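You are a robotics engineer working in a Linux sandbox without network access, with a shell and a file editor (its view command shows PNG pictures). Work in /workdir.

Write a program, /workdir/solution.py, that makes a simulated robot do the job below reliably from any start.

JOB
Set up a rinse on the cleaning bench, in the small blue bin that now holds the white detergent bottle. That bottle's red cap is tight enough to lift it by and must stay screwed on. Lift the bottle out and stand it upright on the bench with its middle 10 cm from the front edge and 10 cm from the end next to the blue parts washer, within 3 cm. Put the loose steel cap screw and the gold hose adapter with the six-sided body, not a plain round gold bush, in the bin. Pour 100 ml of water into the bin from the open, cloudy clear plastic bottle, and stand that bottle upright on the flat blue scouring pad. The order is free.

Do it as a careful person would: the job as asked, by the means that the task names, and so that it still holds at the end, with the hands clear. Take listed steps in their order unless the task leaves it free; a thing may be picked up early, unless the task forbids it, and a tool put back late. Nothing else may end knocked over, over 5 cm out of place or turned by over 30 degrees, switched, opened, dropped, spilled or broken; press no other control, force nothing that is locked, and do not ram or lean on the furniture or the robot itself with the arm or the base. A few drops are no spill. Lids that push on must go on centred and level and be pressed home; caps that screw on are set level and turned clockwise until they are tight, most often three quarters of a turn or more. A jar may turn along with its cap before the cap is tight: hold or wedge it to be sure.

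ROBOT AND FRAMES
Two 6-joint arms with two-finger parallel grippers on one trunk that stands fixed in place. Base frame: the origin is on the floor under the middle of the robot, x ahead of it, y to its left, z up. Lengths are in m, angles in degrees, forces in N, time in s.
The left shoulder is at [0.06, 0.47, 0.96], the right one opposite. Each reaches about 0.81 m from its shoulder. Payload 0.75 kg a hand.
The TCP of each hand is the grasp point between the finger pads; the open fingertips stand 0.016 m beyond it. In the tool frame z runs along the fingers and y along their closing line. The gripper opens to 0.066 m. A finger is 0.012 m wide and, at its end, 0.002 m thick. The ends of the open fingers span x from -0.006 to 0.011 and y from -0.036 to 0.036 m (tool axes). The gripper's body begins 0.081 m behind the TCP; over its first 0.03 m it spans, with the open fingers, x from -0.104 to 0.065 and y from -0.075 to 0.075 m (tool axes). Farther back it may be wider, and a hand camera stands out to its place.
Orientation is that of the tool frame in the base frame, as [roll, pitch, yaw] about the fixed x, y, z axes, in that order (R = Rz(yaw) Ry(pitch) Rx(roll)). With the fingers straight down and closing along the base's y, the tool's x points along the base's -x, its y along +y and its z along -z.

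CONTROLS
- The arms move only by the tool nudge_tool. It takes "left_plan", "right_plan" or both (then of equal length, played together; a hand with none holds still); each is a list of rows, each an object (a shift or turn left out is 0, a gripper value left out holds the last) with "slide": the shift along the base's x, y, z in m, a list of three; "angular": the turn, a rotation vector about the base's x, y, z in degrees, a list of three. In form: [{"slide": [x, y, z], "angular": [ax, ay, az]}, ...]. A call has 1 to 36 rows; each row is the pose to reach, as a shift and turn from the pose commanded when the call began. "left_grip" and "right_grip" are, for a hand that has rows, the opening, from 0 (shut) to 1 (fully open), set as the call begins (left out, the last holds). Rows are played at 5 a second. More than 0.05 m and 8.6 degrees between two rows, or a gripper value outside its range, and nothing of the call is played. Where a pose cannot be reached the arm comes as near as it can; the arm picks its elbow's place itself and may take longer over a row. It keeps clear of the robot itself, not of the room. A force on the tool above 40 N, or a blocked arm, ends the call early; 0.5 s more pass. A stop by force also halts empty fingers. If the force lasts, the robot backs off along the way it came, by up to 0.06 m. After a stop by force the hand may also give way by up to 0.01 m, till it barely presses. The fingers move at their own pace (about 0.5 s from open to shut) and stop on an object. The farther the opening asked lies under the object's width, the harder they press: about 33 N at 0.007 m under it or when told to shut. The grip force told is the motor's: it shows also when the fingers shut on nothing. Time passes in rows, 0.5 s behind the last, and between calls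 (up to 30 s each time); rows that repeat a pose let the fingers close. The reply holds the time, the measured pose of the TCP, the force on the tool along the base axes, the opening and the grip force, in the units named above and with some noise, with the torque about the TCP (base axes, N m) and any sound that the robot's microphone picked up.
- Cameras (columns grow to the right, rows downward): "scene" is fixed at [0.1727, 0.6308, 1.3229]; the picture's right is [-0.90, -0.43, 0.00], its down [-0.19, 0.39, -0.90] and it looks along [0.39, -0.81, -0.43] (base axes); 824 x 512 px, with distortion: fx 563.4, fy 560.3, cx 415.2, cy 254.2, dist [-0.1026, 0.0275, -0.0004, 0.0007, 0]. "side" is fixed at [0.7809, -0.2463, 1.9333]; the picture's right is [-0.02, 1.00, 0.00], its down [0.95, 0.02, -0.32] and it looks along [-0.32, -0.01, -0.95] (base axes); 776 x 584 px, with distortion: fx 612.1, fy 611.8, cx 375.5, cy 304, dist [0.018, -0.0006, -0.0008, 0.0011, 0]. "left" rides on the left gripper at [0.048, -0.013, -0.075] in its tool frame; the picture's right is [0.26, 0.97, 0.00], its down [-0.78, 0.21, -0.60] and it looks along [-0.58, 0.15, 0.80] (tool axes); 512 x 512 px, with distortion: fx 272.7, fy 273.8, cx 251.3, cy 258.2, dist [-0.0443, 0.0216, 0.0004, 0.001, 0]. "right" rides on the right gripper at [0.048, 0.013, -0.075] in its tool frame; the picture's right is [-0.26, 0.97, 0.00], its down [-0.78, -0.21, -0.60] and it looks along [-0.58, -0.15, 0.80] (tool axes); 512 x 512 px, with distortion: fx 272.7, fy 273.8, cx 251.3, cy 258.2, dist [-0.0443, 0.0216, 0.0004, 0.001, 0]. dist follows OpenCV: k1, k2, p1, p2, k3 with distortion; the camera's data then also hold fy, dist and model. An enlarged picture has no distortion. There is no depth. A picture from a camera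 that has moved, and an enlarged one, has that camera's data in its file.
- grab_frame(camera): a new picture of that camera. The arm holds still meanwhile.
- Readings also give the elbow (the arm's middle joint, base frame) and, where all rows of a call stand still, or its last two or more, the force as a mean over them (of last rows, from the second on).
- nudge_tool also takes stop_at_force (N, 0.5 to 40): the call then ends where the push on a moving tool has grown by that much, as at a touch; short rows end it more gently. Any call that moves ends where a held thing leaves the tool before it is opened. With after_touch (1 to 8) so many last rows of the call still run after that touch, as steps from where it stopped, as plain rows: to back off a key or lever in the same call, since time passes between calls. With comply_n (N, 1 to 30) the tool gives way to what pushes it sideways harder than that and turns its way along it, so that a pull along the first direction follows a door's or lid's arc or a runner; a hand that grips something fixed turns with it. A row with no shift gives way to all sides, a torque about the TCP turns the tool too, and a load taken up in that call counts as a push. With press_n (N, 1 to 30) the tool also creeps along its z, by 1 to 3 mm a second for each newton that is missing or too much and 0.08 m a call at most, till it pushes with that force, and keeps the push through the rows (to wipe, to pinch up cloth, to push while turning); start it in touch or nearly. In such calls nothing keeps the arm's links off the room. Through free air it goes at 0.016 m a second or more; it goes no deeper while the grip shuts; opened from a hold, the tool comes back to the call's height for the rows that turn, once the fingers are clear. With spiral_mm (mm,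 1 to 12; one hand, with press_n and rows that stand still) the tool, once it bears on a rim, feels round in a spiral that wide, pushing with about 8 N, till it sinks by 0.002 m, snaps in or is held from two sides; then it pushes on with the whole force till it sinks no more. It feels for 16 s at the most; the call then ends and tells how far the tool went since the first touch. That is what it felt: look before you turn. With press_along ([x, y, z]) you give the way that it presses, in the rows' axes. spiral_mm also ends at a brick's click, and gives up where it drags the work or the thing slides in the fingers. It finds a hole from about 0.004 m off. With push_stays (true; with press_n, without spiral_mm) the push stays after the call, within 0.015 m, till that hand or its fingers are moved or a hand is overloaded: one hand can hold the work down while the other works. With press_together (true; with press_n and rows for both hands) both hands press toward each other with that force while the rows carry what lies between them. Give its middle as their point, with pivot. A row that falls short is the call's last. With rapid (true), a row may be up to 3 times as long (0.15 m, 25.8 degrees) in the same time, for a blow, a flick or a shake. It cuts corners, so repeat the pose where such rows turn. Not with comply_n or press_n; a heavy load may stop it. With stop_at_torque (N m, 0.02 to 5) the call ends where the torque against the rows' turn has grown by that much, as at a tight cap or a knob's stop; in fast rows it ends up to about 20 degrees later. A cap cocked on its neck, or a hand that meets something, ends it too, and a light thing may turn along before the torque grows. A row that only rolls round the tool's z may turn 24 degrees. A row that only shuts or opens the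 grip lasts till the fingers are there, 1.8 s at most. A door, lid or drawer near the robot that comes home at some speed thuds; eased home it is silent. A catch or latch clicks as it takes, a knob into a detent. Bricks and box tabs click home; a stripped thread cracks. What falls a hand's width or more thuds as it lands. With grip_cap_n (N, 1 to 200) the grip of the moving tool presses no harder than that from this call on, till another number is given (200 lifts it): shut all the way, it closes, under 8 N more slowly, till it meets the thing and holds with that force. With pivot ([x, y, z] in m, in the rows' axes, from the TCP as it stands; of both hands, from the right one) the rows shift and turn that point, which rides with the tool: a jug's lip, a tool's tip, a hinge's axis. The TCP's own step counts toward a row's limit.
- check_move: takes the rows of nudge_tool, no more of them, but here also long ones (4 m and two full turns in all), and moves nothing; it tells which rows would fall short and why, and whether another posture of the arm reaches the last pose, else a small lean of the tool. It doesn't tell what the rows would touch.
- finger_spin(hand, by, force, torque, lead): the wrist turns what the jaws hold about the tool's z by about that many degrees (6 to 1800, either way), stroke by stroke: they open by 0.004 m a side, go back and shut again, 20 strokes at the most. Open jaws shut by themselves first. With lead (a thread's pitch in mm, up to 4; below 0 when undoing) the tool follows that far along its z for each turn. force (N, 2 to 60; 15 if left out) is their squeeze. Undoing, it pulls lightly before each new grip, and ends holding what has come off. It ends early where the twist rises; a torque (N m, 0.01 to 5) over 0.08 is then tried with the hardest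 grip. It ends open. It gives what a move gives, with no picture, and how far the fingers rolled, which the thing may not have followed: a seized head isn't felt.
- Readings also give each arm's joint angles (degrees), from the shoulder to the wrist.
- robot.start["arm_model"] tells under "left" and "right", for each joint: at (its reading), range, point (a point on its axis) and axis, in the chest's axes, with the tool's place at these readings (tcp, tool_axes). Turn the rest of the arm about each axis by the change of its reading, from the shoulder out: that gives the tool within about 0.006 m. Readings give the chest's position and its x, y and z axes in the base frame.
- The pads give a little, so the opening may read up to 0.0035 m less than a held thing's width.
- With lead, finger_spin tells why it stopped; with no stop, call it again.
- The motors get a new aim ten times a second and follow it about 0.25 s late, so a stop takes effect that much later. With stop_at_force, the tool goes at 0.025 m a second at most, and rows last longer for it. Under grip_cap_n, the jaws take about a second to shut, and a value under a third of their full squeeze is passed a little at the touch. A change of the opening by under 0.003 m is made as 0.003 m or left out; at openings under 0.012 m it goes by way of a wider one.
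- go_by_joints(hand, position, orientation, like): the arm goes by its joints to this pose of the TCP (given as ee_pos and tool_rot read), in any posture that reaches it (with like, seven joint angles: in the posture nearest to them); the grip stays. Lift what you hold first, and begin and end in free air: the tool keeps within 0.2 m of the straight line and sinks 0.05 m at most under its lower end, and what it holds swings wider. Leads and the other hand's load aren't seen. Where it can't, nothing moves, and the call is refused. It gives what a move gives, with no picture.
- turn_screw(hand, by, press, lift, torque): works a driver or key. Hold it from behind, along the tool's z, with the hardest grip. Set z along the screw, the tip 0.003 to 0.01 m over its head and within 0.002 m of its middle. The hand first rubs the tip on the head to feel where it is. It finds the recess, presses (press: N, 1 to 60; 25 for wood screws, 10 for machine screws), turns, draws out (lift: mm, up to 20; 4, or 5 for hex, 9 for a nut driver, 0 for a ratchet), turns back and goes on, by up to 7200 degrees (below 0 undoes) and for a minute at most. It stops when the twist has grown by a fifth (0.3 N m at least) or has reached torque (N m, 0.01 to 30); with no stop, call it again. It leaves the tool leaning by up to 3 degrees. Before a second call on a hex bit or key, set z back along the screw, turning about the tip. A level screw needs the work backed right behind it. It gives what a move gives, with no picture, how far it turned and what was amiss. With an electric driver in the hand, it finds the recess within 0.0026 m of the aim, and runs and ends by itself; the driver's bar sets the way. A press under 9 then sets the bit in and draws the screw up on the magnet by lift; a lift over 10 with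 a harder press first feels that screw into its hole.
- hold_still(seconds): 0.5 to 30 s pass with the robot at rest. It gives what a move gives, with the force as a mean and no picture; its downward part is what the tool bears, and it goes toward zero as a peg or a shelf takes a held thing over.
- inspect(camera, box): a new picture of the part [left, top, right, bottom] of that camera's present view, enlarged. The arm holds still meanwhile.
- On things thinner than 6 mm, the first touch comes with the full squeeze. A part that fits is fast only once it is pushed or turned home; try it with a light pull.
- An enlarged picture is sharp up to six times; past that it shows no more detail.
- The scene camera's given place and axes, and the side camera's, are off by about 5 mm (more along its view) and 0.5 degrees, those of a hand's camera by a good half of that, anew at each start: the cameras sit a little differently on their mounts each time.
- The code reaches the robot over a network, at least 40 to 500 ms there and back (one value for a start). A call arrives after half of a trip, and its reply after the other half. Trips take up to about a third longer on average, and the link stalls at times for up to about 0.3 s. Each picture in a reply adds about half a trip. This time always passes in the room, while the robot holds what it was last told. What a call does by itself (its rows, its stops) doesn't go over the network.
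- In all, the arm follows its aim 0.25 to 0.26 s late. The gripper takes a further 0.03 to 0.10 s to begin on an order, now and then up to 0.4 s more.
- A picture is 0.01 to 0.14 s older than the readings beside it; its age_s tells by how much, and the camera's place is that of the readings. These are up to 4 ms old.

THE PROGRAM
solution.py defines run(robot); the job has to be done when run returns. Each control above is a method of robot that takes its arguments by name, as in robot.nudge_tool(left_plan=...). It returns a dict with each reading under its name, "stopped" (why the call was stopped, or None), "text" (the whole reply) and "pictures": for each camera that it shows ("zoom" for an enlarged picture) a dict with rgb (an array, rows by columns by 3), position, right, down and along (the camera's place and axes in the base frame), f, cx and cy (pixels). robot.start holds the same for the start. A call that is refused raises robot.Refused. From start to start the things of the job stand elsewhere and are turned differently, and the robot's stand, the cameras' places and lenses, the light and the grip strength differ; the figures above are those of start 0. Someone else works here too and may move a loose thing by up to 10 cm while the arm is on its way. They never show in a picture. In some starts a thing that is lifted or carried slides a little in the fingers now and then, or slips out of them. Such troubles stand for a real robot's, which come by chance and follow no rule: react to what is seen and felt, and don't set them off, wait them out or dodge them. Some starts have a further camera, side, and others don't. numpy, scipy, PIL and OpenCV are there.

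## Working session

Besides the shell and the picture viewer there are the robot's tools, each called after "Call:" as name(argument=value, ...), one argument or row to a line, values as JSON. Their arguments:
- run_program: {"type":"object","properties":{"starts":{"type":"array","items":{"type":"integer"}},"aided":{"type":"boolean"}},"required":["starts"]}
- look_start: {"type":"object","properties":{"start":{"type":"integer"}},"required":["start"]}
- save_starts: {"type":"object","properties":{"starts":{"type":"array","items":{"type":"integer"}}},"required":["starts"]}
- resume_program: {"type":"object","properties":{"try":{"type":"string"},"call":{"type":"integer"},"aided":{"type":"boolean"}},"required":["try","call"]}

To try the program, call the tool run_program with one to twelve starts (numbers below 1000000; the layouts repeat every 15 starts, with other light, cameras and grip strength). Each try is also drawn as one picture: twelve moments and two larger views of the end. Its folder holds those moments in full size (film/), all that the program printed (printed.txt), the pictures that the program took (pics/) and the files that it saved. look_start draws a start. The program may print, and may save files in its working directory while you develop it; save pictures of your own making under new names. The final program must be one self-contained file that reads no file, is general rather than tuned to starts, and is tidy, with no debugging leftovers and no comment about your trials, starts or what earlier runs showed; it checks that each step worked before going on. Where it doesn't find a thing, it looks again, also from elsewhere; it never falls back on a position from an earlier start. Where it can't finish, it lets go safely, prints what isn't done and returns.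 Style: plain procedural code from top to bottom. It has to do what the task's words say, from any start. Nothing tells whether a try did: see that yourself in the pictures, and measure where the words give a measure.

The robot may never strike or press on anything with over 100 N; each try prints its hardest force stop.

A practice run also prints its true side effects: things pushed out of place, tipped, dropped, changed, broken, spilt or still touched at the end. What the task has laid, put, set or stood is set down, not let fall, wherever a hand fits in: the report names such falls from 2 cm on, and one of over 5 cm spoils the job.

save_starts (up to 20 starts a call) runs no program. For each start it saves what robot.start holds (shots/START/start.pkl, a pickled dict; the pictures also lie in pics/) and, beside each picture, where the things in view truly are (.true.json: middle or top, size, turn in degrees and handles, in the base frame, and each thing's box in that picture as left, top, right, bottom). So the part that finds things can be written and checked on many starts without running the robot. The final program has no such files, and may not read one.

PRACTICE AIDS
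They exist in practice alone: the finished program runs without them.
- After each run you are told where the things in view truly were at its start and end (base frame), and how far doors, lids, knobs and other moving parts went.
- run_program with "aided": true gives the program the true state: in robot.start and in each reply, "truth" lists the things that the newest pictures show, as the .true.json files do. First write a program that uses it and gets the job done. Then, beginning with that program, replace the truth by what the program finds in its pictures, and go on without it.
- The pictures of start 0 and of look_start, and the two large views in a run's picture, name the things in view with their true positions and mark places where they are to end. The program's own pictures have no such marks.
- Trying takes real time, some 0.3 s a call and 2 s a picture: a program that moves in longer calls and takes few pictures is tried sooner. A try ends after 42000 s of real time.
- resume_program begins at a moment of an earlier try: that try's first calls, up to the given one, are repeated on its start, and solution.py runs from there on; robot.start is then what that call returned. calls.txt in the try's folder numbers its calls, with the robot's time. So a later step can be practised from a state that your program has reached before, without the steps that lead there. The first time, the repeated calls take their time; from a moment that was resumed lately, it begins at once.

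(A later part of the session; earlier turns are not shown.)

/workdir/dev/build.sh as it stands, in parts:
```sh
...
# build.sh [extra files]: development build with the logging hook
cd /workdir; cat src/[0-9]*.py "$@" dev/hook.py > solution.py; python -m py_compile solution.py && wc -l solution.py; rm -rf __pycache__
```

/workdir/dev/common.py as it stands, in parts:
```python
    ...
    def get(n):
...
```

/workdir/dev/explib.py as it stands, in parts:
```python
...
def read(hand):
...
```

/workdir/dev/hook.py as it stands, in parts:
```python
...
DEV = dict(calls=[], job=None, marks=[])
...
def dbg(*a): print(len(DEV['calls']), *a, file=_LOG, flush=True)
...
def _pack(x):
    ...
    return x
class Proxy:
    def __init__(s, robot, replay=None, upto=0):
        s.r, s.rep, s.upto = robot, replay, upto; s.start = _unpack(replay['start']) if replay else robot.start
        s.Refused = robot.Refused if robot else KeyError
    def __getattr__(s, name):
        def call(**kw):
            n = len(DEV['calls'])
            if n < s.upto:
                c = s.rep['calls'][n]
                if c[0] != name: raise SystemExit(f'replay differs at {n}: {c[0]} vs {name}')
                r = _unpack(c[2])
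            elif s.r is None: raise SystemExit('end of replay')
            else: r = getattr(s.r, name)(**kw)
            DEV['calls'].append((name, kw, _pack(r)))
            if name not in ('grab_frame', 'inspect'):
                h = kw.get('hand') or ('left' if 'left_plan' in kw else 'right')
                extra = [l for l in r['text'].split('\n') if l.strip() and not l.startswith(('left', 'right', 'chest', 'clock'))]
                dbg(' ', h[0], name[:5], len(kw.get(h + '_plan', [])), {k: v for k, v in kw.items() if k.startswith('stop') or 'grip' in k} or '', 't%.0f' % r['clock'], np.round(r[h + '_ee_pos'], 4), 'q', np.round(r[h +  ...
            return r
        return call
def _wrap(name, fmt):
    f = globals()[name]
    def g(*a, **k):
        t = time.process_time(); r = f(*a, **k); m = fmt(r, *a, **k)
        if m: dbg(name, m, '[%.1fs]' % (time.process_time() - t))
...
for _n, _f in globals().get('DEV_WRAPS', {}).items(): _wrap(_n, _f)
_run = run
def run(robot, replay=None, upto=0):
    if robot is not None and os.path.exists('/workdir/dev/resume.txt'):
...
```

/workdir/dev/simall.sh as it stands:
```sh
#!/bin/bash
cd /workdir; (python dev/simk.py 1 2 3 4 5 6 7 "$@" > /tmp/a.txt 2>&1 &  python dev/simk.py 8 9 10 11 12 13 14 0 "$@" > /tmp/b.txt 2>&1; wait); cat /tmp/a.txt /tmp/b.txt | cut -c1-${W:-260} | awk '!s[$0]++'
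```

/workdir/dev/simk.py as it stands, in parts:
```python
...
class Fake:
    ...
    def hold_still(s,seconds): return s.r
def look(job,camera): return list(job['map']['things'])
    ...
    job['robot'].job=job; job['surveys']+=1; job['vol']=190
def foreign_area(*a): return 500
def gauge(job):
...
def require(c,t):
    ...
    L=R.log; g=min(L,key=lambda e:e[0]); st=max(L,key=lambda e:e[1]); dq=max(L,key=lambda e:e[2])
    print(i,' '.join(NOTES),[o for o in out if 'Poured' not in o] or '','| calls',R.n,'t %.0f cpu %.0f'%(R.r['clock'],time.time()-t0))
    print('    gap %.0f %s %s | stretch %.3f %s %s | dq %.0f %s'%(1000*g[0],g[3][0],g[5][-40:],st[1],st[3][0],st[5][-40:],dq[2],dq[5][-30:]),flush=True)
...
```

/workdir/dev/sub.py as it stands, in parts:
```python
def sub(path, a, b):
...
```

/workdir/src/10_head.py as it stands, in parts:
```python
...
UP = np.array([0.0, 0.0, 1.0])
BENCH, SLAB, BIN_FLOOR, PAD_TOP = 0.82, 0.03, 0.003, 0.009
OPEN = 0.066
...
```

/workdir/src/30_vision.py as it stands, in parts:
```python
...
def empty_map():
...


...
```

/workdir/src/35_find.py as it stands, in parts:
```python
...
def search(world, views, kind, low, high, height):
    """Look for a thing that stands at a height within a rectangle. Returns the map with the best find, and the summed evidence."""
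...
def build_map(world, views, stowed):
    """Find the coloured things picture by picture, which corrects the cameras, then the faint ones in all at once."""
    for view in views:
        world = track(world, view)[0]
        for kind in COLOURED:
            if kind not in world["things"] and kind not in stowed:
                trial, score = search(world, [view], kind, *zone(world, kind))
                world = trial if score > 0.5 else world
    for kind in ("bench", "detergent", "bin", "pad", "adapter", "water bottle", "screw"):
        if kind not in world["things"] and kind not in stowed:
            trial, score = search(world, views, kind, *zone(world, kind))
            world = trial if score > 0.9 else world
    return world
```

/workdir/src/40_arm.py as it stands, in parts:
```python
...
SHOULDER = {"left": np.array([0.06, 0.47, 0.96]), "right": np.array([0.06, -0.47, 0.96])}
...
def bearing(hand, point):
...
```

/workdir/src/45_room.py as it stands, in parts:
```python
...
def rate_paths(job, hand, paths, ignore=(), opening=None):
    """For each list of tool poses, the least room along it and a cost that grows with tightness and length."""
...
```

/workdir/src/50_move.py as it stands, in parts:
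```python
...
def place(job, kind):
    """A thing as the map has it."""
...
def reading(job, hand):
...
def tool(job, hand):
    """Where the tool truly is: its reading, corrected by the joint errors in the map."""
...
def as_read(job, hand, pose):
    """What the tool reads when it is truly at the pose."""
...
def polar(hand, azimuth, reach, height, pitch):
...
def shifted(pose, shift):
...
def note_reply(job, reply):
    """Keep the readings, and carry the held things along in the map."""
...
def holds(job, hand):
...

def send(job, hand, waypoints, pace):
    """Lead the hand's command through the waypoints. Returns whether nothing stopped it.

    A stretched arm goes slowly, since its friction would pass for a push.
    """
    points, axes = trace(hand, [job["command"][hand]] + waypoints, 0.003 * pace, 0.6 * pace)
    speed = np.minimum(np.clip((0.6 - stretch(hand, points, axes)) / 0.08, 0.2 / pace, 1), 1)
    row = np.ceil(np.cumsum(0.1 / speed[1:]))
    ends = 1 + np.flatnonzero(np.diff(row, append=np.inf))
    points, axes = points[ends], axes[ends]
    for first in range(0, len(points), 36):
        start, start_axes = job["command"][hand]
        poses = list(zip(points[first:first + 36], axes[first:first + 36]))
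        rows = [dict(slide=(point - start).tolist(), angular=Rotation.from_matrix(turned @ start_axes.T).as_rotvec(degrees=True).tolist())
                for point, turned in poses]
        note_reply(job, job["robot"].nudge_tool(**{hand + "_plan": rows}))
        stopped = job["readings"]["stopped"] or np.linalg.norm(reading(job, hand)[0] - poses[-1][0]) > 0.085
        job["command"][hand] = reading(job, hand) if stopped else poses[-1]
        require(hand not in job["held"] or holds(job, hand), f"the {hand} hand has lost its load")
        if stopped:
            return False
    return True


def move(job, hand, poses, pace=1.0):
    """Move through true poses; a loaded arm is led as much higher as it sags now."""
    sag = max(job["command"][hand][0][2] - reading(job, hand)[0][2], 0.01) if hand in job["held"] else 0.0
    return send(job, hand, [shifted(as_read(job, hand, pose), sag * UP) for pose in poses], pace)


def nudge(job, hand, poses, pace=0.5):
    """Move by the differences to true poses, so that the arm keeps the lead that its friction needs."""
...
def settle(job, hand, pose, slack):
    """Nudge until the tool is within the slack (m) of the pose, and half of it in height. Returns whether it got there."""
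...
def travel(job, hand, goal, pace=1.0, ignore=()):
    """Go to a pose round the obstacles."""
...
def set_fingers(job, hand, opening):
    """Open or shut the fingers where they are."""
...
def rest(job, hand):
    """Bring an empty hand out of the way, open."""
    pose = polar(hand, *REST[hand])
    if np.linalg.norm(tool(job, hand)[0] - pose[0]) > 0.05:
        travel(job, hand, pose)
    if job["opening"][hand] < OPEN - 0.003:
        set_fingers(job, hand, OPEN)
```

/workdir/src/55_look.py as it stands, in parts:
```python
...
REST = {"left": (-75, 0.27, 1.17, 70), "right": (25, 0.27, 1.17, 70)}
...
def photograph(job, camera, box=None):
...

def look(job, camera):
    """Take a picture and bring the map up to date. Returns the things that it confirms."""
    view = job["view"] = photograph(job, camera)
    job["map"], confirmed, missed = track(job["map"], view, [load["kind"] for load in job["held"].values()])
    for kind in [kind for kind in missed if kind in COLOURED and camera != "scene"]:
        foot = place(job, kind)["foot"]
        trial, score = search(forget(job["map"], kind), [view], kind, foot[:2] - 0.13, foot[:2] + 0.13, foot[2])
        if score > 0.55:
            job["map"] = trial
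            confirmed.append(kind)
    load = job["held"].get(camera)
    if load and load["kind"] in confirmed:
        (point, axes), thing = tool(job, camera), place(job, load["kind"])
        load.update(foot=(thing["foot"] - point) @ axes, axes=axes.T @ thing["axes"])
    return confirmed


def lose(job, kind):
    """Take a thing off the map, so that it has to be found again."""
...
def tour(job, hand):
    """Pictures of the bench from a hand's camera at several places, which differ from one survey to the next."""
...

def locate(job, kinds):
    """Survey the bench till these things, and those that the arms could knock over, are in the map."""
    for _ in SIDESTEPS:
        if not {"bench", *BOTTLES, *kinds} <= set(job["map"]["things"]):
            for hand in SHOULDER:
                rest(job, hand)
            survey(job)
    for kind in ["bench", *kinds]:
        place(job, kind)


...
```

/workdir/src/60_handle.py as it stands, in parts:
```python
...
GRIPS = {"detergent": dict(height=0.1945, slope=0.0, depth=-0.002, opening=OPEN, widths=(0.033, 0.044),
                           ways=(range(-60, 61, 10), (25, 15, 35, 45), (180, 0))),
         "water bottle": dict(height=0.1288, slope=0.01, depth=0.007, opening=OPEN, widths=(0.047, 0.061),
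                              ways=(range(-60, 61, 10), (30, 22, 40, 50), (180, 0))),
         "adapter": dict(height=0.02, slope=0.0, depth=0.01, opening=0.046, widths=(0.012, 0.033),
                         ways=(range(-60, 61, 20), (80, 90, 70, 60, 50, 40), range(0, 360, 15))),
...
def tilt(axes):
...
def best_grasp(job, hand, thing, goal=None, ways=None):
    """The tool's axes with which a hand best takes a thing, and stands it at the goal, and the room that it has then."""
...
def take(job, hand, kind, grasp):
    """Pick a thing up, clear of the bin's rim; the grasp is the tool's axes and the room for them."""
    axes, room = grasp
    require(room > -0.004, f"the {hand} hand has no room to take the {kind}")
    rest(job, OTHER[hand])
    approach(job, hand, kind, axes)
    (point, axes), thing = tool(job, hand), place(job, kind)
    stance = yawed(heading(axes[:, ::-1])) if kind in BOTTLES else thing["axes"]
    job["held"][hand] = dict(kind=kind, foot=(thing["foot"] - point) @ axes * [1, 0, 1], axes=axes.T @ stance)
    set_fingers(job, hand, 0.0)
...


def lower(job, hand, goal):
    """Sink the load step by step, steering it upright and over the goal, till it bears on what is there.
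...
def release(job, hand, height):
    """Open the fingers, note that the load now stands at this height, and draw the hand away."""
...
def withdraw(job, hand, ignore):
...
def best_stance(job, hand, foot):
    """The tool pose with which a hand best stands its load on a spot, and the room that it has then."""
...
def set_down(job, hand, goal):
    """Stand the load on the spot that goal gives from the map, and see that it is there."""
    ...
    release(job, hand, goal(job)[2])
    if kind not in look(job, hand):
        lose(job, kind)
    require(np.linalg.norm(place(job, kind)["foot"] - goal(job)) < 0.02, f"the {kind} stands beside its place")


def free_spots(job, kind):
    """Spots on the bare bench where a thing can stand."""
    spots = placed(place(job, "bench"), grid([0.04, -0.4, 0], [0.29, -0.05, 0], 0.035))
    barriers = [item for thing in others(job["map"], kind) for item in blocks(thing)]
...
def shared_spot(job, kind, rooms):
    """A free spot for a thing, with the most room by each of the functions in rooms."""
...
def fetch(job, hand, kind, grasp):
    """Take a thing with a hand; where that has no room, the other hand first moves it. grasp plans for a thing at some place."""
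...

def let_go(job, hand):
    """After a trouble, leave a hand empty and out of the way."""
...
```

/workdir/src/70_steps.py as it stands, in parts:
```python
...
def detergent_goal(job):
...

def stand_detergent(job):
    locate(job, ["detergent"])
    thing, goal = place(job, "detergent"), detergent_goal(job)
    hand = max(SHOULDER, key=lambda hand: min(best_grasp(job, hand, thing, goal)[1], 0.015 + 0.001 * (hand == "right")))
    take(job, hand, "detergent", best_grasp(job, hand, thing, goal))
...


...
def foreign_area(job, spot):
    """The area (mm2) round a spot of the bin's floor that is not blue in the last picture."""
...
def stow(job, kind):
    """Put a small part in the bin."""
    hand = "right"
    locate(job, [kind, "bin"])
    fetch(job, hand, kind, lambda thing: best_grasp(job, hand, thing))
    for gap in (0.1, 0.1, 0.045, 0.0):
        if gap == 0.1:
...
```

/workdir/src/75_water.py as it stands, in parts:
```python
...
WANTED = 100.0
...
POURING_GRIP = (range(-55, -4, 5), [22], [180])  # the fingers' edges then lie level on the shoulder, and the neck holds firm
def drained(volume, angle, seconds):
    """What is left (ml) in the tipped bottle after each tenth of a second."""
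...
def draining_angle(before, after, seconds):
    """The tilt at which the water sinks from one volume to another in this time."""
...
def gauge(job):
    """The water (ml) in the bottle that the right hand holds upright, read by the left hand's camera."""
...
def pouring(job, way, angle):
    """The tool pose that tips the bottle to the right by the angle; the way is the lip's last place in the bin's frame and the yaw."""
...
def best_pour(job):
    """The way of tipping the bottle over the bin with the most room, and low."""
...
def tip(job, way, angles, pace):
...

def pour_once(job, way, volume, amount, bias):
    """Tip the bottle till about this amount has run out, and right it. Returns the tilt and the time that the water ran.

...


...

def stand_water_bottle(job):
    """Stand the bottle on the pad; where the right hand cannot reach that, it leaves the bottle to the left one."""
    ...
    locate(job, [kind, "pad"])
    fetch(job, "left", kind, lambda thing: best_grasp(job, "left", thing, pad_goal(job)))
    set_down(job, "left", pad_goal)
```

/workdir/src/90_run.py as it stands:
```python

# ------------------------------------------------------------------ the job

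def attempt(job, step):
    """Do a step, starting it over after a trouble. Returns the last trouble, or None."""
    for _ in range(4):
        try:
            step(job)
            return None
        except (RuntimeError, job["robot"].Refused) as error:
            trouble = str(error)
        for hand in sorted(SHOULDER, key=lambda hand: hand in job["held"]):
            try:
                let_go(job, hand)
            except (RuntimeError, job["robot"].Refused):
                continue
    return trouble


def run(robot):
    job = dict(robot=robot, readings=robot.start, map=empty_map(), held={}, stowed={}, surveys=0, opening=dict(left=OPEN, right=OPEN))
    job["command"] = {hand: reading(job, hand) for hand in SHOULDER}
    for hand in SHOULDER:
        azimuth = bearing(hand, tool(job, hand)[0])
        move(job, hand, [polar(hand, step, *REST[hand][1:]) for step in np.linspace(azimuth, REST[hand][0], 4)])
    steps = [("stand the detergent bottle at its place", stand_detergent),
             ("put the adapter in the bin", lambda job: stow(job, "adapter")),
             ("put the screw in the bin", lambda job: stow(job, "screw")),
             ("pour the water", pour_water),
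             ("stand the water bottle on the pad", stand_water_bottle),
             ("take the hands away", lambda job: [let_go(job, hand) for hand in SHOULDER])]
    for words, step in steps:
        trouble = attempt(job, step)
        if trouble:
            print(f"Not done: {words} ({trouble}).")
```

```bash
cd /workdir && python - <<'EOF'
exec(open('dev/sub.py').read())
sub('src/50_move.py','''        start, start_axes = job["command"][hand]
''','''        (start, start_axes), lead = job["command"][hand], sag(job, hand)
''')
sub('src/50_move.py','job["command"][hand] = reading(job, hand) if stopped else poses[-1]','job["command"][hand] = shifted(reading(job, hand), lead * UP) if stopped else poses[-1]')
sub('src/50_move.py','''    sag = max(job["command"][hand][0][2] - reading(job, hand)[0][2], 0.01) if hand in job["held"] else 0.0
    return send(job, hand, [shifted(as_read(job, hand, pose), sag * UP) for pose in poses], pace)''','''    return send(job, hand, [shifted(as_read(job, hand, pose), sag(job, hand) * UP) for pose in poses], pace)''')
sub('src/50_move.py','''def send(job''','''def sag(job, hand):
    """How far a loaded hand hangs below its command."""
    return max(job["command"][hand][0][2] - reading(job, hand)[0][2], 0.01) if hand in job["held"] else 0.0


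def send(job''')
sub('src/50_move.py','''    pose = polar(hand, *REST[hand])
    if np''','''    require(hand not in job["held"], f"the {hand} hand is not free")
    pose = polar(hand, *REST[hand])
    if np''')
sub('src/60_handle.py','''    require(room > -0.004, f"the {hand} hand has no room to take the {kind}")
''','''    require(room > -0.004 and hand not in job["held"], f"the {hand} hand has no way to take the {kind}")
''')
s=open('src/60_handle.py').read()
a=s.index('def let_go')
s=s[:a]+'''def let_go(job, hand, tries):
    """Leave a hand empty and out of the way; after some tries it sets its load down right where it is."""
    if hand in job["held"] and holds(job, hand):
        kind = job["held"][hand]["kind"]
        if tries < 3:
            spot = shared_spot(job, kind, [lambda spot: best_stance(job, hand, spot)[1]])
            set_down(job, hand, lambda job: spot)
        else:
            spot = np.r_[place(job, kind)["foot"][:2], BENCH]
            lower(job, hand, lambda job: spot)
            release(job, hand, BENCH)
    elif hand in job["held"]:
        lose(job, job["held"].pop(hand)["kind"])
        set_fingers(job, hand, job["opening"][hand] + 0.015)
    here = [[tool(job, hand)]]
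    if rate_paths(job, hand, here)[0][0] < min(rate_paths(job, hand, here, GRIPS)[0][0], 0.01):
        withdraw(job, hand, GRIPS)
    rest(job, hand)


def clear_hands(job):
    """Bring both hands to rest, the empty one first."""
    for hand in sorted(SHOULDER, key=lambda hand: hand in job["held"]):
        for tries in range(5):
            try:
                let_go(job, hand, tries)
                break
            except (RuntimeError, job["robot"].Refused):
                continue
'''
open('src/60_handle.py','w').write(s)
sub('src/60_handle.py','''    if kind not in look(job, hand):
        lose(job, kind)
    require(np.linalg.norm(place(job, kind)["foot"] - goal(job)) < 0.02, f"the {kind} stands beside its place")
''','''    if kind not in look(job, hand):
        lose(job, kind)
    require(stands_at(job, kind, goal), f"the {kind} does not stand at its place")


def stands_at(job, kind, goal):
    return kind in job["map"]["things"] and np.linalg.norm(place(job, kind)["foot"] - goal(job)) < 0.018
''')
sub('src/70_steps.py','''def stand_detergent(job):''','''def detergent_stands(job):
    return "bench" in job["map"]["things"] and stands_at(job, "detergent", detergent_goal)


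def require_free_bin(job):
    gap = np.linalg.norm(place(job, "detergent")["foot"] - place(job, "bin")["foot"])
    require(gap > 0.07, "the detergent bottle is still in the bin")


def stand_detergent(job):''')
sub('src/70_steps.py','''    locate(job, [kind, "bin"])
''','''    locate(job, [kind, "bin"])
    require_free_bin(job)
''')
s=open('src/75_water.py').read()
a=s.index('def pour_once'); b=s.index('def stand_water_bottle')
s=s[:a]+'''def right_bottle(job, way):
    for _ in range(4):
        angle = tilt(place(job, "water bottle")["axes"])
        nudge(job, "right", [pouring(job, way, step) for step in np.linspace(angle, 0, 8)[1:]], 0.7 if angle > 20 else 0.3)
        if angle < 20:
            return


def pour_once(job, way, volume, amount, bias):
    """Tip the bottle till about this amount has run out. Returns the tilt and the time that the water runs.

    The bias is how much more the bottle pours, in degrees of tilt, than it should by its shape.
    """
    top = draining_angle(volume, volume - amount, 6) - bias
    brink = min(draining_angle(volume, volume - 0.01, 6) - bias - 9, 75)
    tip(job, way, np.linspace(0, brink - 8, 5)[1:], 0.7)
    for _ in range(3):
        seen = look(job, "left") + look(job, "right")
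        tip(job, way, [brink], 0.3)
        ready = "bin" in seen and np.linalg.norm((pouring(job, way, brink)[0] - tool(job, "right")[0]) * [1, 1, 0.6]) < 0.012
        if ready:
            break
    require(ready, "the bottle's lip does not get over the bin")
    tip(job, way, [top], 0.2)
    angle, began = tilt(place(job, "water bottle")["axes"]), job["readings"]["clock"] - 1.5
    seconds = np.sum(drained(volume, angle + bias, 12) > volume - amount) / 10
    note_reply(job, job["robot"].hold_still(seconds=float(max(seconds - 2, 0.5))))
    return angle, job["readings"]["clock"] - began + 0.5


def pour_water(job):
    """Pour in rounds, each smaller than the last, and read the bottle's level between them."""
    locate(job, ["water bottle", "bin"])
    require_free_bin(job)
    fetch(job, "right", "water bottle", lambda thing: best_grasp(job, "right", thing, ways=POURING_GRIP))
    for _ in range(2):
        way = best_pour(job)
        travel(job, "right", pouring(job, way, 0), 0.5)
        look(job, "right")
    settle(job, "right", pouring(job, way, 0), 0.012)
    job["watching"], bias = False, 0.0
    volume = gauge(job)
    first = job.setdefault("water at first", volume)
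    for _ in range(8):
        missing = WANTED - (first - volume)
        if missing < 4:
            break
        try:
            angle, seconds = pour_once(job, way, volume, missing if missing < 20 else min(0.75 * missing, 55), bias)
        finally:
            right_bottle(job, way)
        before, volume = volume, gauge(job)
        bias += 0.7 * np.clip(draining_angle(before, min(volume, before - 0.5), seconds) - angle - bias, -4, 4)
    job["poured"] = first - volume
    print(f"The bottle's level shows {job['poured']:.0f} ml poured.")


def pad_goal(job):
    return place(job, "pad")["foot"] + PAD_TOP * UP


def water_bottle_stands(job):
    return "pad" in job["map"]["things"] and stands_at(job, "water bottle", pad_goal)


'''+s[b:]
open('src/75_water.py','w').write(s)
sub('src/55_look.py','''def look(job, camera):
    """Take a picture and bring the map up to date. Returns the things that it confirms."""
    view = job["view"] = photograph(job, camera)
''','''def look(job, camera, view=None):
    """Take a picture, unless one is given, and bring the map up to date. Returns the things that it confirms."""
    view = job["view"] = view or photograph(job, camera)
''')
sub('src/55_look.py','''def locate(job''','''def review(job):
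    """Look the bench over again, and forget the things that are no longer where the map has them."""
    confirmed = [kind for hand in SHOULDER for view in tour(job, hand) for kind in look(job, hand, view)]
    for kind in set(job["map"]["things"]) - {"bench", *confirmed}:
        lose(job, kind)


def locate(job''')
open('src/90_run.py','w').write('''

# ------------------------------------------------------------------ the job

# Each step: its words, how it is done, and how the map shows that it is done.
STEPS = [("stand the detergent bottle at its place", stand_detergent, detergent_stands),
         ("put the hose adapter in the bin", lambda job: stow(job, "adapter"), lambda job: "adapter" in job["stowed"]),
         ("put the cap screw in the bin", lambda job: stow(job, "screw"), lambda job: "screw" in job["stowed"]),
         ("pour 100 ml of water into the bin", pour_water, lambda job: job["poured"] > WANTED - 8),
         ("stand the water bottle on the pad", stand_water_bottle, water_bottle_stands)]


def attempt(job, action):
    """Do something; after a trouble, leave both hands empty and return that trouble."""
    try:
        action(job)
    except (RuntimeError, job["robot"].Refused) as trouble:
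        clear_hands(job)
        return str(trouble)


def run(robot):
    job = dict(robot=robot, readings=robot.start, map=empty_map(), held={}, stowed={}, surveys=0, poured=0.0,
               opening=dict(left=OPEN, right=OPEN))
    job["command"] = {hand: reading(job, hand) for hand in SHOULDER}
    for hand in SHOULDER:
        azimuth = bearing(hand, tool(job, hand)[0])
        move(job, hand, [polar(hand, step, *REST[hand][1:]) for step in np.linspace(azimuth, REST[hand][0], 4)])
    troubles = {}
    for _ in range(3):
        for words, action, done in STEPS:
            for _ in range(3):
                if not done(job):
                    troubles[words] = attempt(job, action)
        clear_hands(job)
        if not job["held"]:
            attempt(job, review)
        undone = [words for words, _, done in STEPS if not done(job)]
        if not undone:
            break
    for words in undone:
        print(f"Not done: {words} ({troubles.get(words) or 'it is not to be seen as it should be'}).")
''')
sub('src/70_steps.py','''    thing, goal = place(job, "detergent"), detergent_goal(job)
''','''    if detergent_stands(job):
        return
    thing, goal = place(job, "detergent"), detergent_goal(job)
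''')
sub('src/75_water.py','''    fetch(job, "left", kind, lambda thing: best_grasp(job, "left", thing, pad_goal(job)))
    set_down(job, "left", pad_goal)''','''    if not water_bottle_stands(job):
        fetch(job, "left", kind, lambda thing: best_grasp(job, "left", thing, pad_goal(job)))
        set_down(job, "left", pad_goal)''')
sub('src/35_find.py','''            world = trial if score > 0.9 else world
    return world''','''            if kind == "water bottle" and "pad" in world["things"]:
                middle = world["things"]["pad"]["foot"]
                trial, score = max((trial, score), search(world, views, kind, middle[:2] - 0.04, middle[:2] + 0.04, BENCH + PAD_TOP),
                                   key=lambda find: find[1])
            world = trial if score > 0.9 else world
    return world''')
sub('dev/simk.py','def foreign_area(*a)','def review(job): pass\ndef foreign_area(*a)')
sub('dev/simk.py',"'Poured' not in o","'poured' not in o")
# dev: log true moves of things
sub('dev/hook.py',"            DEV['calls'].append((name, kw, _pack(r)))\n","""            DEV['calls'].append((name, kw, _pack(r)))
            for t in r.get('truth') or []:
                if t['name'] in _NAMES and 'centre' in t:
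                    k = _NAMES[t['name']]; c = np.array(t['centre']); old = DEV.setdefault('true', {}).get(k); DEV['true'][k] = c
                    held = DEV['job'] and k in [l['kind'] for l in DEV['job']['held'].values()]
                    if old is not None and np.linalg.norm(c - old) > 0.003 and not held and not DEV.setdefault('was', {}).get(k): dbg('TRUE MOVE', k, old, '->', c)
                    DEV.setdefault('was', {})[k] = held
                    if held:
                        h = [h for h, l in DEV['job']['held'].items() if l['kind'] == k][0]; p, R = tool(DEV['job'], h); th = DEV['job']['map']['things'][k]
                        dbg('true', k, 'in hand', ((c - p) @ R * 1000).round(0), 'foot z %.0f' % (1000 * t['foot_top_z'][0] - 820), 'map %.0f' % (1000 * th['foot'][2] - 820))
""")
sub('dev/hook.py',"class Proxy:","_NAMES = {'detergent bottle': 'detergent', 'catch bottle': 'water bottle', 'parts bin': 'bin', 'scouring pad': 'pad', 'hose adapter': 'adapter', 'kit screw': 'screw'}\nclass Proxy:")
sub('dev/hook.py',"_run = run\n","_note = note_reply\ndef note_reply(job, reply):\n    DEV['job'] = job; _note(job, reply)\n    for l in job['held'].values(): DEV.setdefault('was', {})[l['kind']] = True\n_run = run\n")
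EOF
cat > dev/log.sh <<'EOF'
#!/bin/bash
# log.sh run : the main events of a try
cd /workdir; for d in runs/$1*; do echo "== $d"; grep -E "TROUBLE|TRUE MOVE|LOST|gauge|pour_once|best_pour|shared_spot|foreign|stopped in|heard|Error|settle False" $d/dev.txt | sed -e 's/ \[[0-9.]*s\]$//' -e 's/(the readings.*measured one//' | cut -c1-${W:-190}; done
EOF
chmod +x dev/log.sh; python dev/simk.py 0 | cut -c1-250; dev/build.sh dev/wraps.py
```

```text
0 r:det p15 r20 r:ada p80 r32 drop p70 t26 r17 r:scr p80 r45 drop p70 t30 r13 r:wat p22 r45 pour (0.0, 0.13, 0) r35 spot(40,-1) l:wat-UNDER p22 r39  | calls 101 t 218 cpu 29
    gap 12 r stand_detergent>take | stretch 0.554 r <lambda>>stow>travel>move | dq 15 er_bottle>set_down>travel>move
1626 solution.py
```

Call:
run_program(
  starts=[0,3],
  aided=true,
)

```text
start 0: the program ran to its end; ended at 549 s after 250 calls; force stops 0; side effects: none; picture: runs/019_start0/film.png
truly, at the start (base frame, m): detergent bottle middle [0.55, -0.156, 0.918], turned 90.0 degrees; cleaning bench top top [0.51, 0.0, 0.82], turned -90.0 degrees; hose adapter middle [0.413, -0.146, 0.839], turned 33.0 degrees; parts bin middle [0.55, -0.156, 0.85], turned 90.0 degrees; kit screw middle [0.363, -0.114, 0.829], turned -73.0 degrees; catch bottle middle [0.51, -0.026, 0.891], turned 90.0 degrees; scouring pad middle [0.61, 0.141, 0.825], turned 83.0 degrees; drying oven door middle [0.53, -0.823, 1.09], turned to 0.0 degrees (shut 0.0, open 105.0); drying oven time dial middle [0.527, -0.77, 0.882], turned to -0.0 degrees (shut 0.0, open 120.0); drying oven power switch middle [0.527, -0.67, 0.882], turned to -0.0 degrees (shut 0.0, open 90.0); drying oven start button middle [0.53, -0.905, 0.868], slid to -0.0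 (shut 0.0, open 0.004); detergent bottle cap middle [0.55, -0.156, 1.021], turned 90.0 degrees; ultrasonic bath start button middle [0.41, -0.46, 0.868], slid to -0.0 (shut 0.0, open 0.004); ultrasonic bath time dial middle [0.407, -0.39, 0.88], turned to -0.0 degrees (shut 0.0, open 120.0); ultrasonic bath power switch middle [0.407, -0.3, 0.88], turned to -0.0 degrees (shut 0.0, open 90.0)
truly, at the end (base frame, m): detergent bottle middle [0.437, 0.096, 0.915], turned 112.0 degrees; cleaning bench top top [0.51, 0.0, 0.82], turned -90.0 degrees; hose adapter middle [0.58, -0.149, 0.842], turned -56.0 degrees; parts bin middle [0.55, -0.156, 0.85], turned 90.0 degrees; kit screw middle [0.523, -0.155, 0.832], turned 6.0 degrees; catch bottle middle [0.604, 0.146, 0.9], turned 54.0 degrees; scouring pad middle [0.61, 0.141, 0.825], turned 83.0 degrees; ultrasonic bath time dial middle [0.407, -0.39, 0.88], turned to -0.0 degrees (shut 0.0, open 120.0); ultrasonic bath power switch middle [0.407, -0.3, 0.88], turned to -0.0 degrees (shut 0.0, open 90.0); ultrasonic bath start button middle [0.41, -0.46, 0.868], slid to -0.0 (shut 0.0, open 0.004); detergent bottle cap middle [0.437, 0.096, 1.018], turned 112.0 degrees
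truly, parts that move: drying oven door turns from 0 (shut) to 105 (open) degrees: 0 at the start, 0 to 0 on the way, 0 at the end; drying oven time dial turns from 0 (shut) to 120 (open) degrees: -0 at the start, -0 to -0 on the way, -0 at the end; drying oven power switch turns from 0 (shut) to 90 (open) degrees: -0 at the start, -0 to -0 on the way, -0 at the end; drying oven start button slides from 0 (shut) to 4 (open) mm: -0 at the start, -0 to -0 on the way, -0 at the end; ultrasonic bath start button slides from 0 (shut) to 4 (open) mm: -0 at the start, -0 to -0 on the way, -0 at the end; ultrasonic bath time dial turns from 0 (shut) to 120 (open) degrees: -0 at the start, -0 to -0 on the way, -0 at the end; ultrasonic bath power switch turns from 0 (shut) to 90 (open) degrees: -0 at the start, -0 to -0 on the way, -0 at the end; cleaning bench clean rag drawer slides from 0 (shut) to 336 (open) mm: -0 at the start, -0 to -0 on the way, -0 at the end
The bottle's level shows 96 ml poured.
trouble: the water bottle does not stand at its place

start 3: the program ran to its end; ended at 683 s after 402 calls; force stops 9, the hardest at 53 N; side effects: none; picture: runs/019_start3/film.png
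truly, at the start (base frame, m): detergent bottle middle [0.5, -0.109, 0.918], turned 90.0 degrees; cleaning bench top top [0.46, 0.05, 0.82], turned -90.0 degrees; hose adapter middle [0.314, 0.105, 0.839], turned -53.0 degrees; parts bin middle [0.5, -0.109, 0.85], turned 90.0 degrees; kit screw middle [0.35, -0.076, 0.829], turned 76.0 degrees; catch bottle middle [0.46, 0.021, 0.891], turned 90.0 degrees; scouring pad middle [0.571, 0.138, 0.825], turned -10.0 degrees; detergent bottle cap middle [0.5, -0.109, 1.021], turned 90.0 degrees; ultrasonic bath power switch middle [0.357, -0.25, 0.88], turned to -0.0 degrees (shut 0.0, open 90.0); ultrasonic bath time dial middle [0.357, -0.34, 0.88], turned to -0.0 degrees (shut 0.0, open 120.0); ultrasonic bath start button middle [0.36, -0.41, 0.868], slid to -0.0 (shut 0.0, open 0.004)
truly, at the end (base frame, m): detergent bottle middle [0.39, 0.154, 0.915], turned 118.0 degrees; cleaning bench top top [0.46, 0.05, 0.82], turned -90.0 degrees; hose adapter middle [0.52, -0.131, 0.842], turned -66.0 degrees; parts bin middle [0.5, -0.109, 0.85], turned 91.0 degrees; kit screw middle [0.35, -0.076, 0.829], turned 76.0 degrees; catch bottle middle [0.573, 0.142, 0.9], turned 24.0 degrees; scouring pad middle [0.571, 0.138, 0.825], turned -10.0 degrees; ultrasonic bath time dial middle [0.357, -0.34, 0.88], turned to -0.0 degrees (shut 0.0, open 120.0); detergent bottle cap middle [0.39, 0.154, 1.018], turned 118.0 degrees; ultrasonic bath power switch middle [0.357, -0.25, 0.88], turned to -0.0 degrees (shut 0.0, open 90.0); ultrasonic bath start button middle [0.36, -0.41, 0.868], slid to -0.0 (shut 0.0, open 0.004); drying oven power switch middle [0.477, -0.62, 0.882], turned to -0.0 degrees (shut 0.0, open 90.0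)
truly, parts that move: ultrasonic bath power switch turns from 0 (shut) to 90 (open) degrees: -0 at the start, -0 to -0 on the way, -0 at the end; ultrasonic bath time dial turns from 0 (shut) to 120 (open) degrees: -0 at the start, -0 to -0 on the way, -0 at the end; ultrasonic bath start button slides from 0 (shut) to 4 (open) mm: -0 at the start, -0 to -0 on the way, -0 at the end; drying oven power switch turns from 0 (shut) to 90 (open) degrees: -0 at the start, -0 to -0 on the way, -0 at the end; cleaning bench clean rag drawer slides from 0 (shut) to 336 (open) mm: -0 at the start, -0 to -0 on the way, -0 at the end; parts washer water valve turns from 0 (shut) to 90 (open) degrees: -0 at the start, -0 to -0 on the way, -0 at the end
trouble: the fingers do not get to the screw
trouble: the fingers do not get to the screw
trouble: the fingers do not get to the screw
trouble: the right hand has lost its load
The bottle's level shows 99 ml poured.
trouble: the fingers do not get to the screw
trouble: the fingers do not get to the screw
trouble: the fingers do not get to the screw
trouble: the fingers do not get to the screw
trouble: the fingers do not get to the screw
trouble: the fingers do not get to the screw
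Not done: put the cap screw in the bin (the fingers do not get to the screw).
```

```bash
cd /workdir && dev/log.sh 019 | head -60; awk '$1>=72 && $1<=100' runs/019_start3/dev.txt | cut -c1-200; grep -n "search.*scr" runs/019_start3/dev.txt | head
```

```text
== runs/019_start0
73 lose LOST adapter
74 foreign_area area 1254
98 lose LOST screw
99 foreign_area area 713
116 best_pour (0.0, 0.12, -6)
118 best_pour (0.0, 0.12, -6)
125 gauge 193.2 ml
131 pour_once from 193.2 want 55.0 bias 0.00 -> tilt 85.06 for 6.9 s
136 gauge 139.7 ml
142 pour_once from 139.7 want 34.8 bias -0.22 -> tilt 87.83 for 6.7 s
147 gauge 104.8 ml
153 pour_once from 104.8 want 11.5 bias -0.29 -> tilt 87.89 for 8.1 s
158 gauge 96.9 ml
159 shared_spot [ 0.586 -0.001  0.819]
173 TRUE MOVE water bottle [ 0.585 -0.013  0.891] -> [ 0.569 -0.022  0.891]
174 TROUBLE the water bottle does not stand at its place
175 shared_spot [ 0.431 -0.003  0.818]
204 TRUE MOVE water bottle [ 0.425 -0.011  0.891] -> [ 0.42  -0.016  0.891]
234 TRUE MOVE water bottle [0.607 0.143 0.9  ] -> [0.604 0.146 0.9  ]
== runs/019_start3
72 lose LOST adapter
73 foreign_area area 1095
91   r nudge 1  t191 [ 0.3504 -0.0723  0.8402] q [ 55  29  92  -2  48 -21] F [-6. -6. -2.] w 0.036 0.1 stopped in row 1 (right hand): the force on the tool passed its limit at 40 N 
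91 settle False err [1.3 2.4 5.5] [ 1.4 -1.1 -0.2]
91 TROUBLE the fingers do not get to the screw
107   r nudge 1  t212 [ 0.3492 -0.0746  0.8398] q [ 54  30  92  -2  49 -22] F [-6. -7. -0.] w 0.036 0.3 stopped in row 1 (right hand): the force on the tool passed its limit at 53 N 
107 settle False err [ 0.4 -0.1  4.3] [ 0.6 -0.1  0.4]
107 TROUBLE the fingers do not get to the screw
123   r nudge 1  t233 [ 0.349  -0.0736  0.84  ] q [ 54  30  91  -2  50 -22] F [-7. -7.  0.] w 0.036 0.5 stopped in row 1 (right hand): the force on the tool passed its limit at 49 N 
123 settle False err [0.4 0.6 4.7] [ 0.2 -0.1  0.5]
123 TROUBLE the fingers do not get to the screw
138   r nudge 5  t260 [0.4659 0.0142 0.9845] q [ 58  28  87 -85  27 -82] F [-1. -5. -1.] w 0.0 17.6 stopped in row 5 (right hand): the held thing left the tool; the commanded pose is now the
138 TROUBLE the right hand has lost its load
138 lose LOST water bottle
169 best_pour (0.0, 0.12, -6)
171 best_pour (0.0, 0.12, -6)
178 gauge 153.7 ml
184 pour_once from 153.7 want 55.0 bias 0.00 -> tilt 89.20 for 5.2 s
189 gauge 99.2 ml
195 pour_once from 99.2 want 34.1 bias -0.32 -> tilt 92.07 for 5.4 s
200 gauge 66.6 ml
206 pour_once from 66.6 want 12.9 bias -0.67 -> tilt 93.29 for 4.0 s
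211 gauge 54.5 ml
212 shared_spot [0.349 0.043 0.817]
288   r nudge 1  t535 [ 0.3483 -0.0736  0.8398] q [ 54  29  92  -2  49 -23] F [-6. -7.  0.] w 0.036 0.6 stopped in row 1 (right hand): the force on the tool passed its limit at 48 N 
288 settle False err [-0.1  0.8  4.4] [ 0.9 -0.1  1.2]
288 TROUBLE the fingers do not get to the screw
306   r nudge 1  t558 [ 0.3478 -0.0739  0.8398] q [ 55  30  91  -2  50 -23] F [-6. -6. -0.] w 0.036 0.6 stopped in row 1 (right hand): the force on the tool passed its limit at 50 N 
306 settle False err [-0.5  0.4  4.2] [0.2 0.1 0.8]
306 TROUBLE the fingers do not get to the screw
323   r nudge 1  t580 [ 0.3467 -0.0734  0.8401] q [ 55  29  93  -2  48 -23] F [-6. -8. -1.] w 0.036 0.2 stopped in row 1 (right hand): the force on the tool passed its limit at 50 N 
323 settle False err [-1.9  1.1  4.7] [ 1.5 -0.5  0.8]
323 TROUBLE the fingers do not get to the screw
353   r nudge 1  t618 [ 0.3482 -0.0754  0.8401] q [ 54  29  92  -2  49 -23] F [-6. -7. -1.] w 0.036 0.0 stopped in row 1 (right hand): the force on the tool passed its limit at 50 N 
353 settle False err [-0.4 -1.1  4.9] [ 0.6 -0.   0.7]
353 TROUBLE the fingers do not get to the screw
368   r nudge 1  t638 [ 0.3479 -0.0747  0.8399] q [ 55  29  92  -2  49 -22] F [-4. -7. -1.] w 0.036 0.6 stopped in row 1 (right hand): the force on the tool passed its limit at 47 N 
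368 settle False err [-0.6 -0.5  4.5] [ 0.5 -0.2  0.6]
368 TROUBLE the fingers do not get to the screw
72   r nudge 7  t174 [ 0.4948 -0.1188  0.9269] q [ 42  34  67  -9  66 -24] F [ 1. -1. -8.] w 0.04 0.0  
72 lose LOST adapter [0.0s]
73 track right bin(503,-111,1|-0|t0) pad(577,140,-0|170|t0) ben(292,253,-2|-0|t0) sup [44, 16, 6] strain 2 MISSED ['water bottle'] [0.3s]
73 foreign_area area 1095 [0.0s]
73 attempt STEP ENDS None [22.9s]
73 best_grasp right screw at [ 0.35 -0.08  0.82] room 0.033 z [ 0.14  0.1  -0.98] x [-0.19 -0.97 -0.12] [0.1s]
73 best_grasp right screw at [ 0.35 -0.08  0.82] room 0.033 z [ 0.14  0.1  -0.98] x [-0.19 -0.97 -0.12] [0.1s]
73 route right room 0.022 via [[0.44, -0.11, 0.94], [0.39, -0.1, 0.95], [0.34, -0.08, 0.96]] [0.4s]
74   r nudge 7  t177 [ 0.3357 -0.0837  0.9435] q [ 54  21  85   0  68 -24] F [12. 16. -0.] w 0.04 0.1  
75   r nudge 3 {'right_grip': 0.5454545454545454} t178 [ 0.3351 -0.0836  0.9436] q [ 55  20  85   0  68 -24] F [12. 15. -1.] w 0.036 0.1  
76 track right det(394,156,1|44|t0) bin(503,-111,1|-0|t0) ben(293,252,-2|-0|t0) wat(464,21,0|-0|t0) scr(351,-77,-0|80|t0) sup [17, 15, 7, 10, 22] strain -5 [0.3s]
77   r nudge 3  t180 [ 0.3372 -0.0807  0.9215] q [ 55  20  90  -1  60 -23] F [6. 7. 4.] w 0.036 0.0  
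78   r nudge 1  t180 [ 0.3368 -0.0808  0.9151] q [ 55  20  91  -1  58 -23] F [3. 3. 6.] w 0.036 0.1  
79   r nudge 1  t181 [ 0.3375 -0.0797  0.9113] q [ 55  21  91  -1  57 -23] F [2. 3. 6.] w 0.036 0.0  
80   r nudge 1  t182 [ 0.3354 -0.083   0.9064] q [ 55  22  90  -2  59 -22] F [-10. -14.  -2.] w 0.036 0.0  
80 settle True err [-4.  -2.9 -3.5] [-0.2 -0.1 -0.1] [0.0s]
81 track right bin(503,-111,1|-0|t0) pad(577,140,-0|170|t0) ben(292,253,-2|-0|t0) wat(464,21,0|-0|t0) scr(351,-77,-0|79|t0) sup [14, 5, 8, 34, 25] strain 3 [0.3s]
82   r nudge 3  t184 [ 0.3412 -0.0763  0.875 ] q [ 55  26  90  -2  56 -22] F [ -8. -11.   2.] w 0.036 0.0  
82 settle True err [-2.8  0.9  0.5] [-0.6  0.2  0.2] [0.0s]
83 track right det(394,157,1|44|t0) bin(503,-111,1|-0|t0) pad(577,139,-0|170|t0) ben(293,253,-2|-0|t0) wat(464,22,0|-0|t0) scr(351,-77,-0|79|t0) sup [11, 12, 5, 6, 11, 26] strain 2 [0.1s]
84   r nudge 3  t185 [ 0.3513 -0.0712  0.8397] q [ 54  30  90  -2  50 -22] F [ 1.  2. 15.] w 0.036 0.4  
85   r nudge 1  t186 [ 0.3512 -0.0716  0.8398] q [ 54  30  92  -2  48 -22] F [ 6.  8. 15.] w 0.036 0.0  
86   r nudge 1  t187 [ 0.3509 -0.0719  0.8402] q [ 54  29  92  -2  47 -22] F [ 5. 10. 18.] w 0.0356 0.0  
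87   r nudge 1  t188 [ 0.3507 -0.0722  0.84  ] q [ 54  29  92  -2  48 -21] F [-4. -4. 14.] w 0.0352 0.2  
88   r nudge 1  t188 [ 0.3508 -0.0722  0.84  ] q [ 54  29  92  -2  47 -21] F [10. 15. 24.] w 0.0352 0.0  
89   r nudge 1  t189 [ 0.3504 -0.0719  0.8399] q [ 55  29  92  -2  48 -21] F [-2. -2. 18.] w 0.0348 0.0  
90   r nudge 1  t190 [ 0.3506 -0.0718  0.8398] q [ 55  30  92  -2  48 -21] F [10. 15. 29.] w 0.0348 0.1  
91   r nudge 1  t191 [ 0.3504 -0.0723  0.8402] q [ 55  29  92  -2  48 -21] F [-6. -6. -2.] w 0.036 0.1 stopped in row 1 (right hand): the force on the tool passed its limit at 40 N (the readings are f
91 settle False err [1.3 2.4 5.5] [ 1.4 -1.1 -0.2] [0.0s]
91 TROUBLE the fingers do not get to the screw
92   r nudge 6  t193 [ 0.3381 -0.0821  0.9234] q [ 55  21  88  -2  62 -21] F [-0. -1. -9.] w 0.036 0.1  stops so far: 1, the hardest at 40 N
92 route right room 0.046 via [[0.31, -0.18, 1.01], [0.3, -0.27, 1.09], [0.3, -0.36, 1.17]] [0.6s]
93   r nudge 13  t196 [ 0.3104 -0.3426  1.1659] q [ 26 -24  95   2  90   0] F [ 1.  2. -8.] w 0.036 0.1  stops so far: 1, the hardest at 40 N
94   r nudge 3 {'right_grip': 1.0} t198 [ 0.3109 -0.3432  1.1667] q [ 26 -24  95   2  90   0] F [ 3. -0. -6.] w 0.066 0.0  stops so far: 1, the hardest at 40 N
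94 attempt STEP ENDS the fingers do not get to the screw [2.1s]
94 best_grasp right screw at [ 0.35 -0.08  0.82] room 0.032 z [ 0.14  0.1  -0.98] x [-0.19 -0.97 -0.12] [0.1s]
94 best_grasp right screw at [ 0.35 -0.08  0.82] room 0.032 z [ 0.14  0.1  -0.98] x [-0.19 -0.97 -0.12] [0.1s]
94 route right room 0.043 via [[0.31, -0.26, 1.1], [0.31, -0.18, 1.03], [0.34, -0.08, 0.96]] [0.6s]
95   r nudge 12  t202 [ 0.3336 -0.0828  0.9594] q [ 55  18  85  -1  67 -22] F [ -9. -15.  -2.] w 0.066 0.0  stops so far: 1, the hardest at 40 N
96   r nudge 3 {'right_grip': 0.5454545454545454} t203 [ 0.3345 -0.0813  0.9588] q [ 55  18  85  -1  67 -22] F [ -8. -13.  -3.] w 0.036 0.0  stops so far: 1, the hardest at 40 N
97 track right det(394,157,1|44|t0) bin(502,-111,1|-0|t0) pad(577,139,-0|170|t0) ben(293,252,-2|-0|t0) wat(464,21,0|-0|t0) scr(351,-77,-1|79|t0) sup [25, 22, 5, 8, 11, 20] strain 3 [0.2s]
98   r nudge 4  t205 [ 0.3392 -0.0779  0.9141] q [ 55  22  89  -1  60 -23] F [1. 2. 6.] w 0.036 0.0  stops so far: 1, the hardest at 40 N
98 settle True err [-0.3  1.7  4.2] [ 0.8 -0.3  0.7] [0.0s]
99 track right det(394,157,1|44|t0) bin(502,-111,1|-0|t0) pad(577,139,-0|170|t0) ben(293,252,-2|-0|t0) wat(464,21,0|-0|t0) scr(351,-77,-1|79|t0) sup [16, 14, 5, 7, 25, 26] strain 2 [0.2s]
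100   r nudge 3  t206 [ 0.3439 -0.0769  0.876 ] q [ 55  26  90  -2  55 -22] F [1. 4. 6.] w 0.036 0.2  stops so far: 1, the hardest at 40 N
100 settle True err [0.3 0.2 0.5] [-0.2 -0.   0.5] [0.0s]
27:16 search screw views 6 score 1.86 scr(349,-77,-0|79|t0) [21.7s]
```

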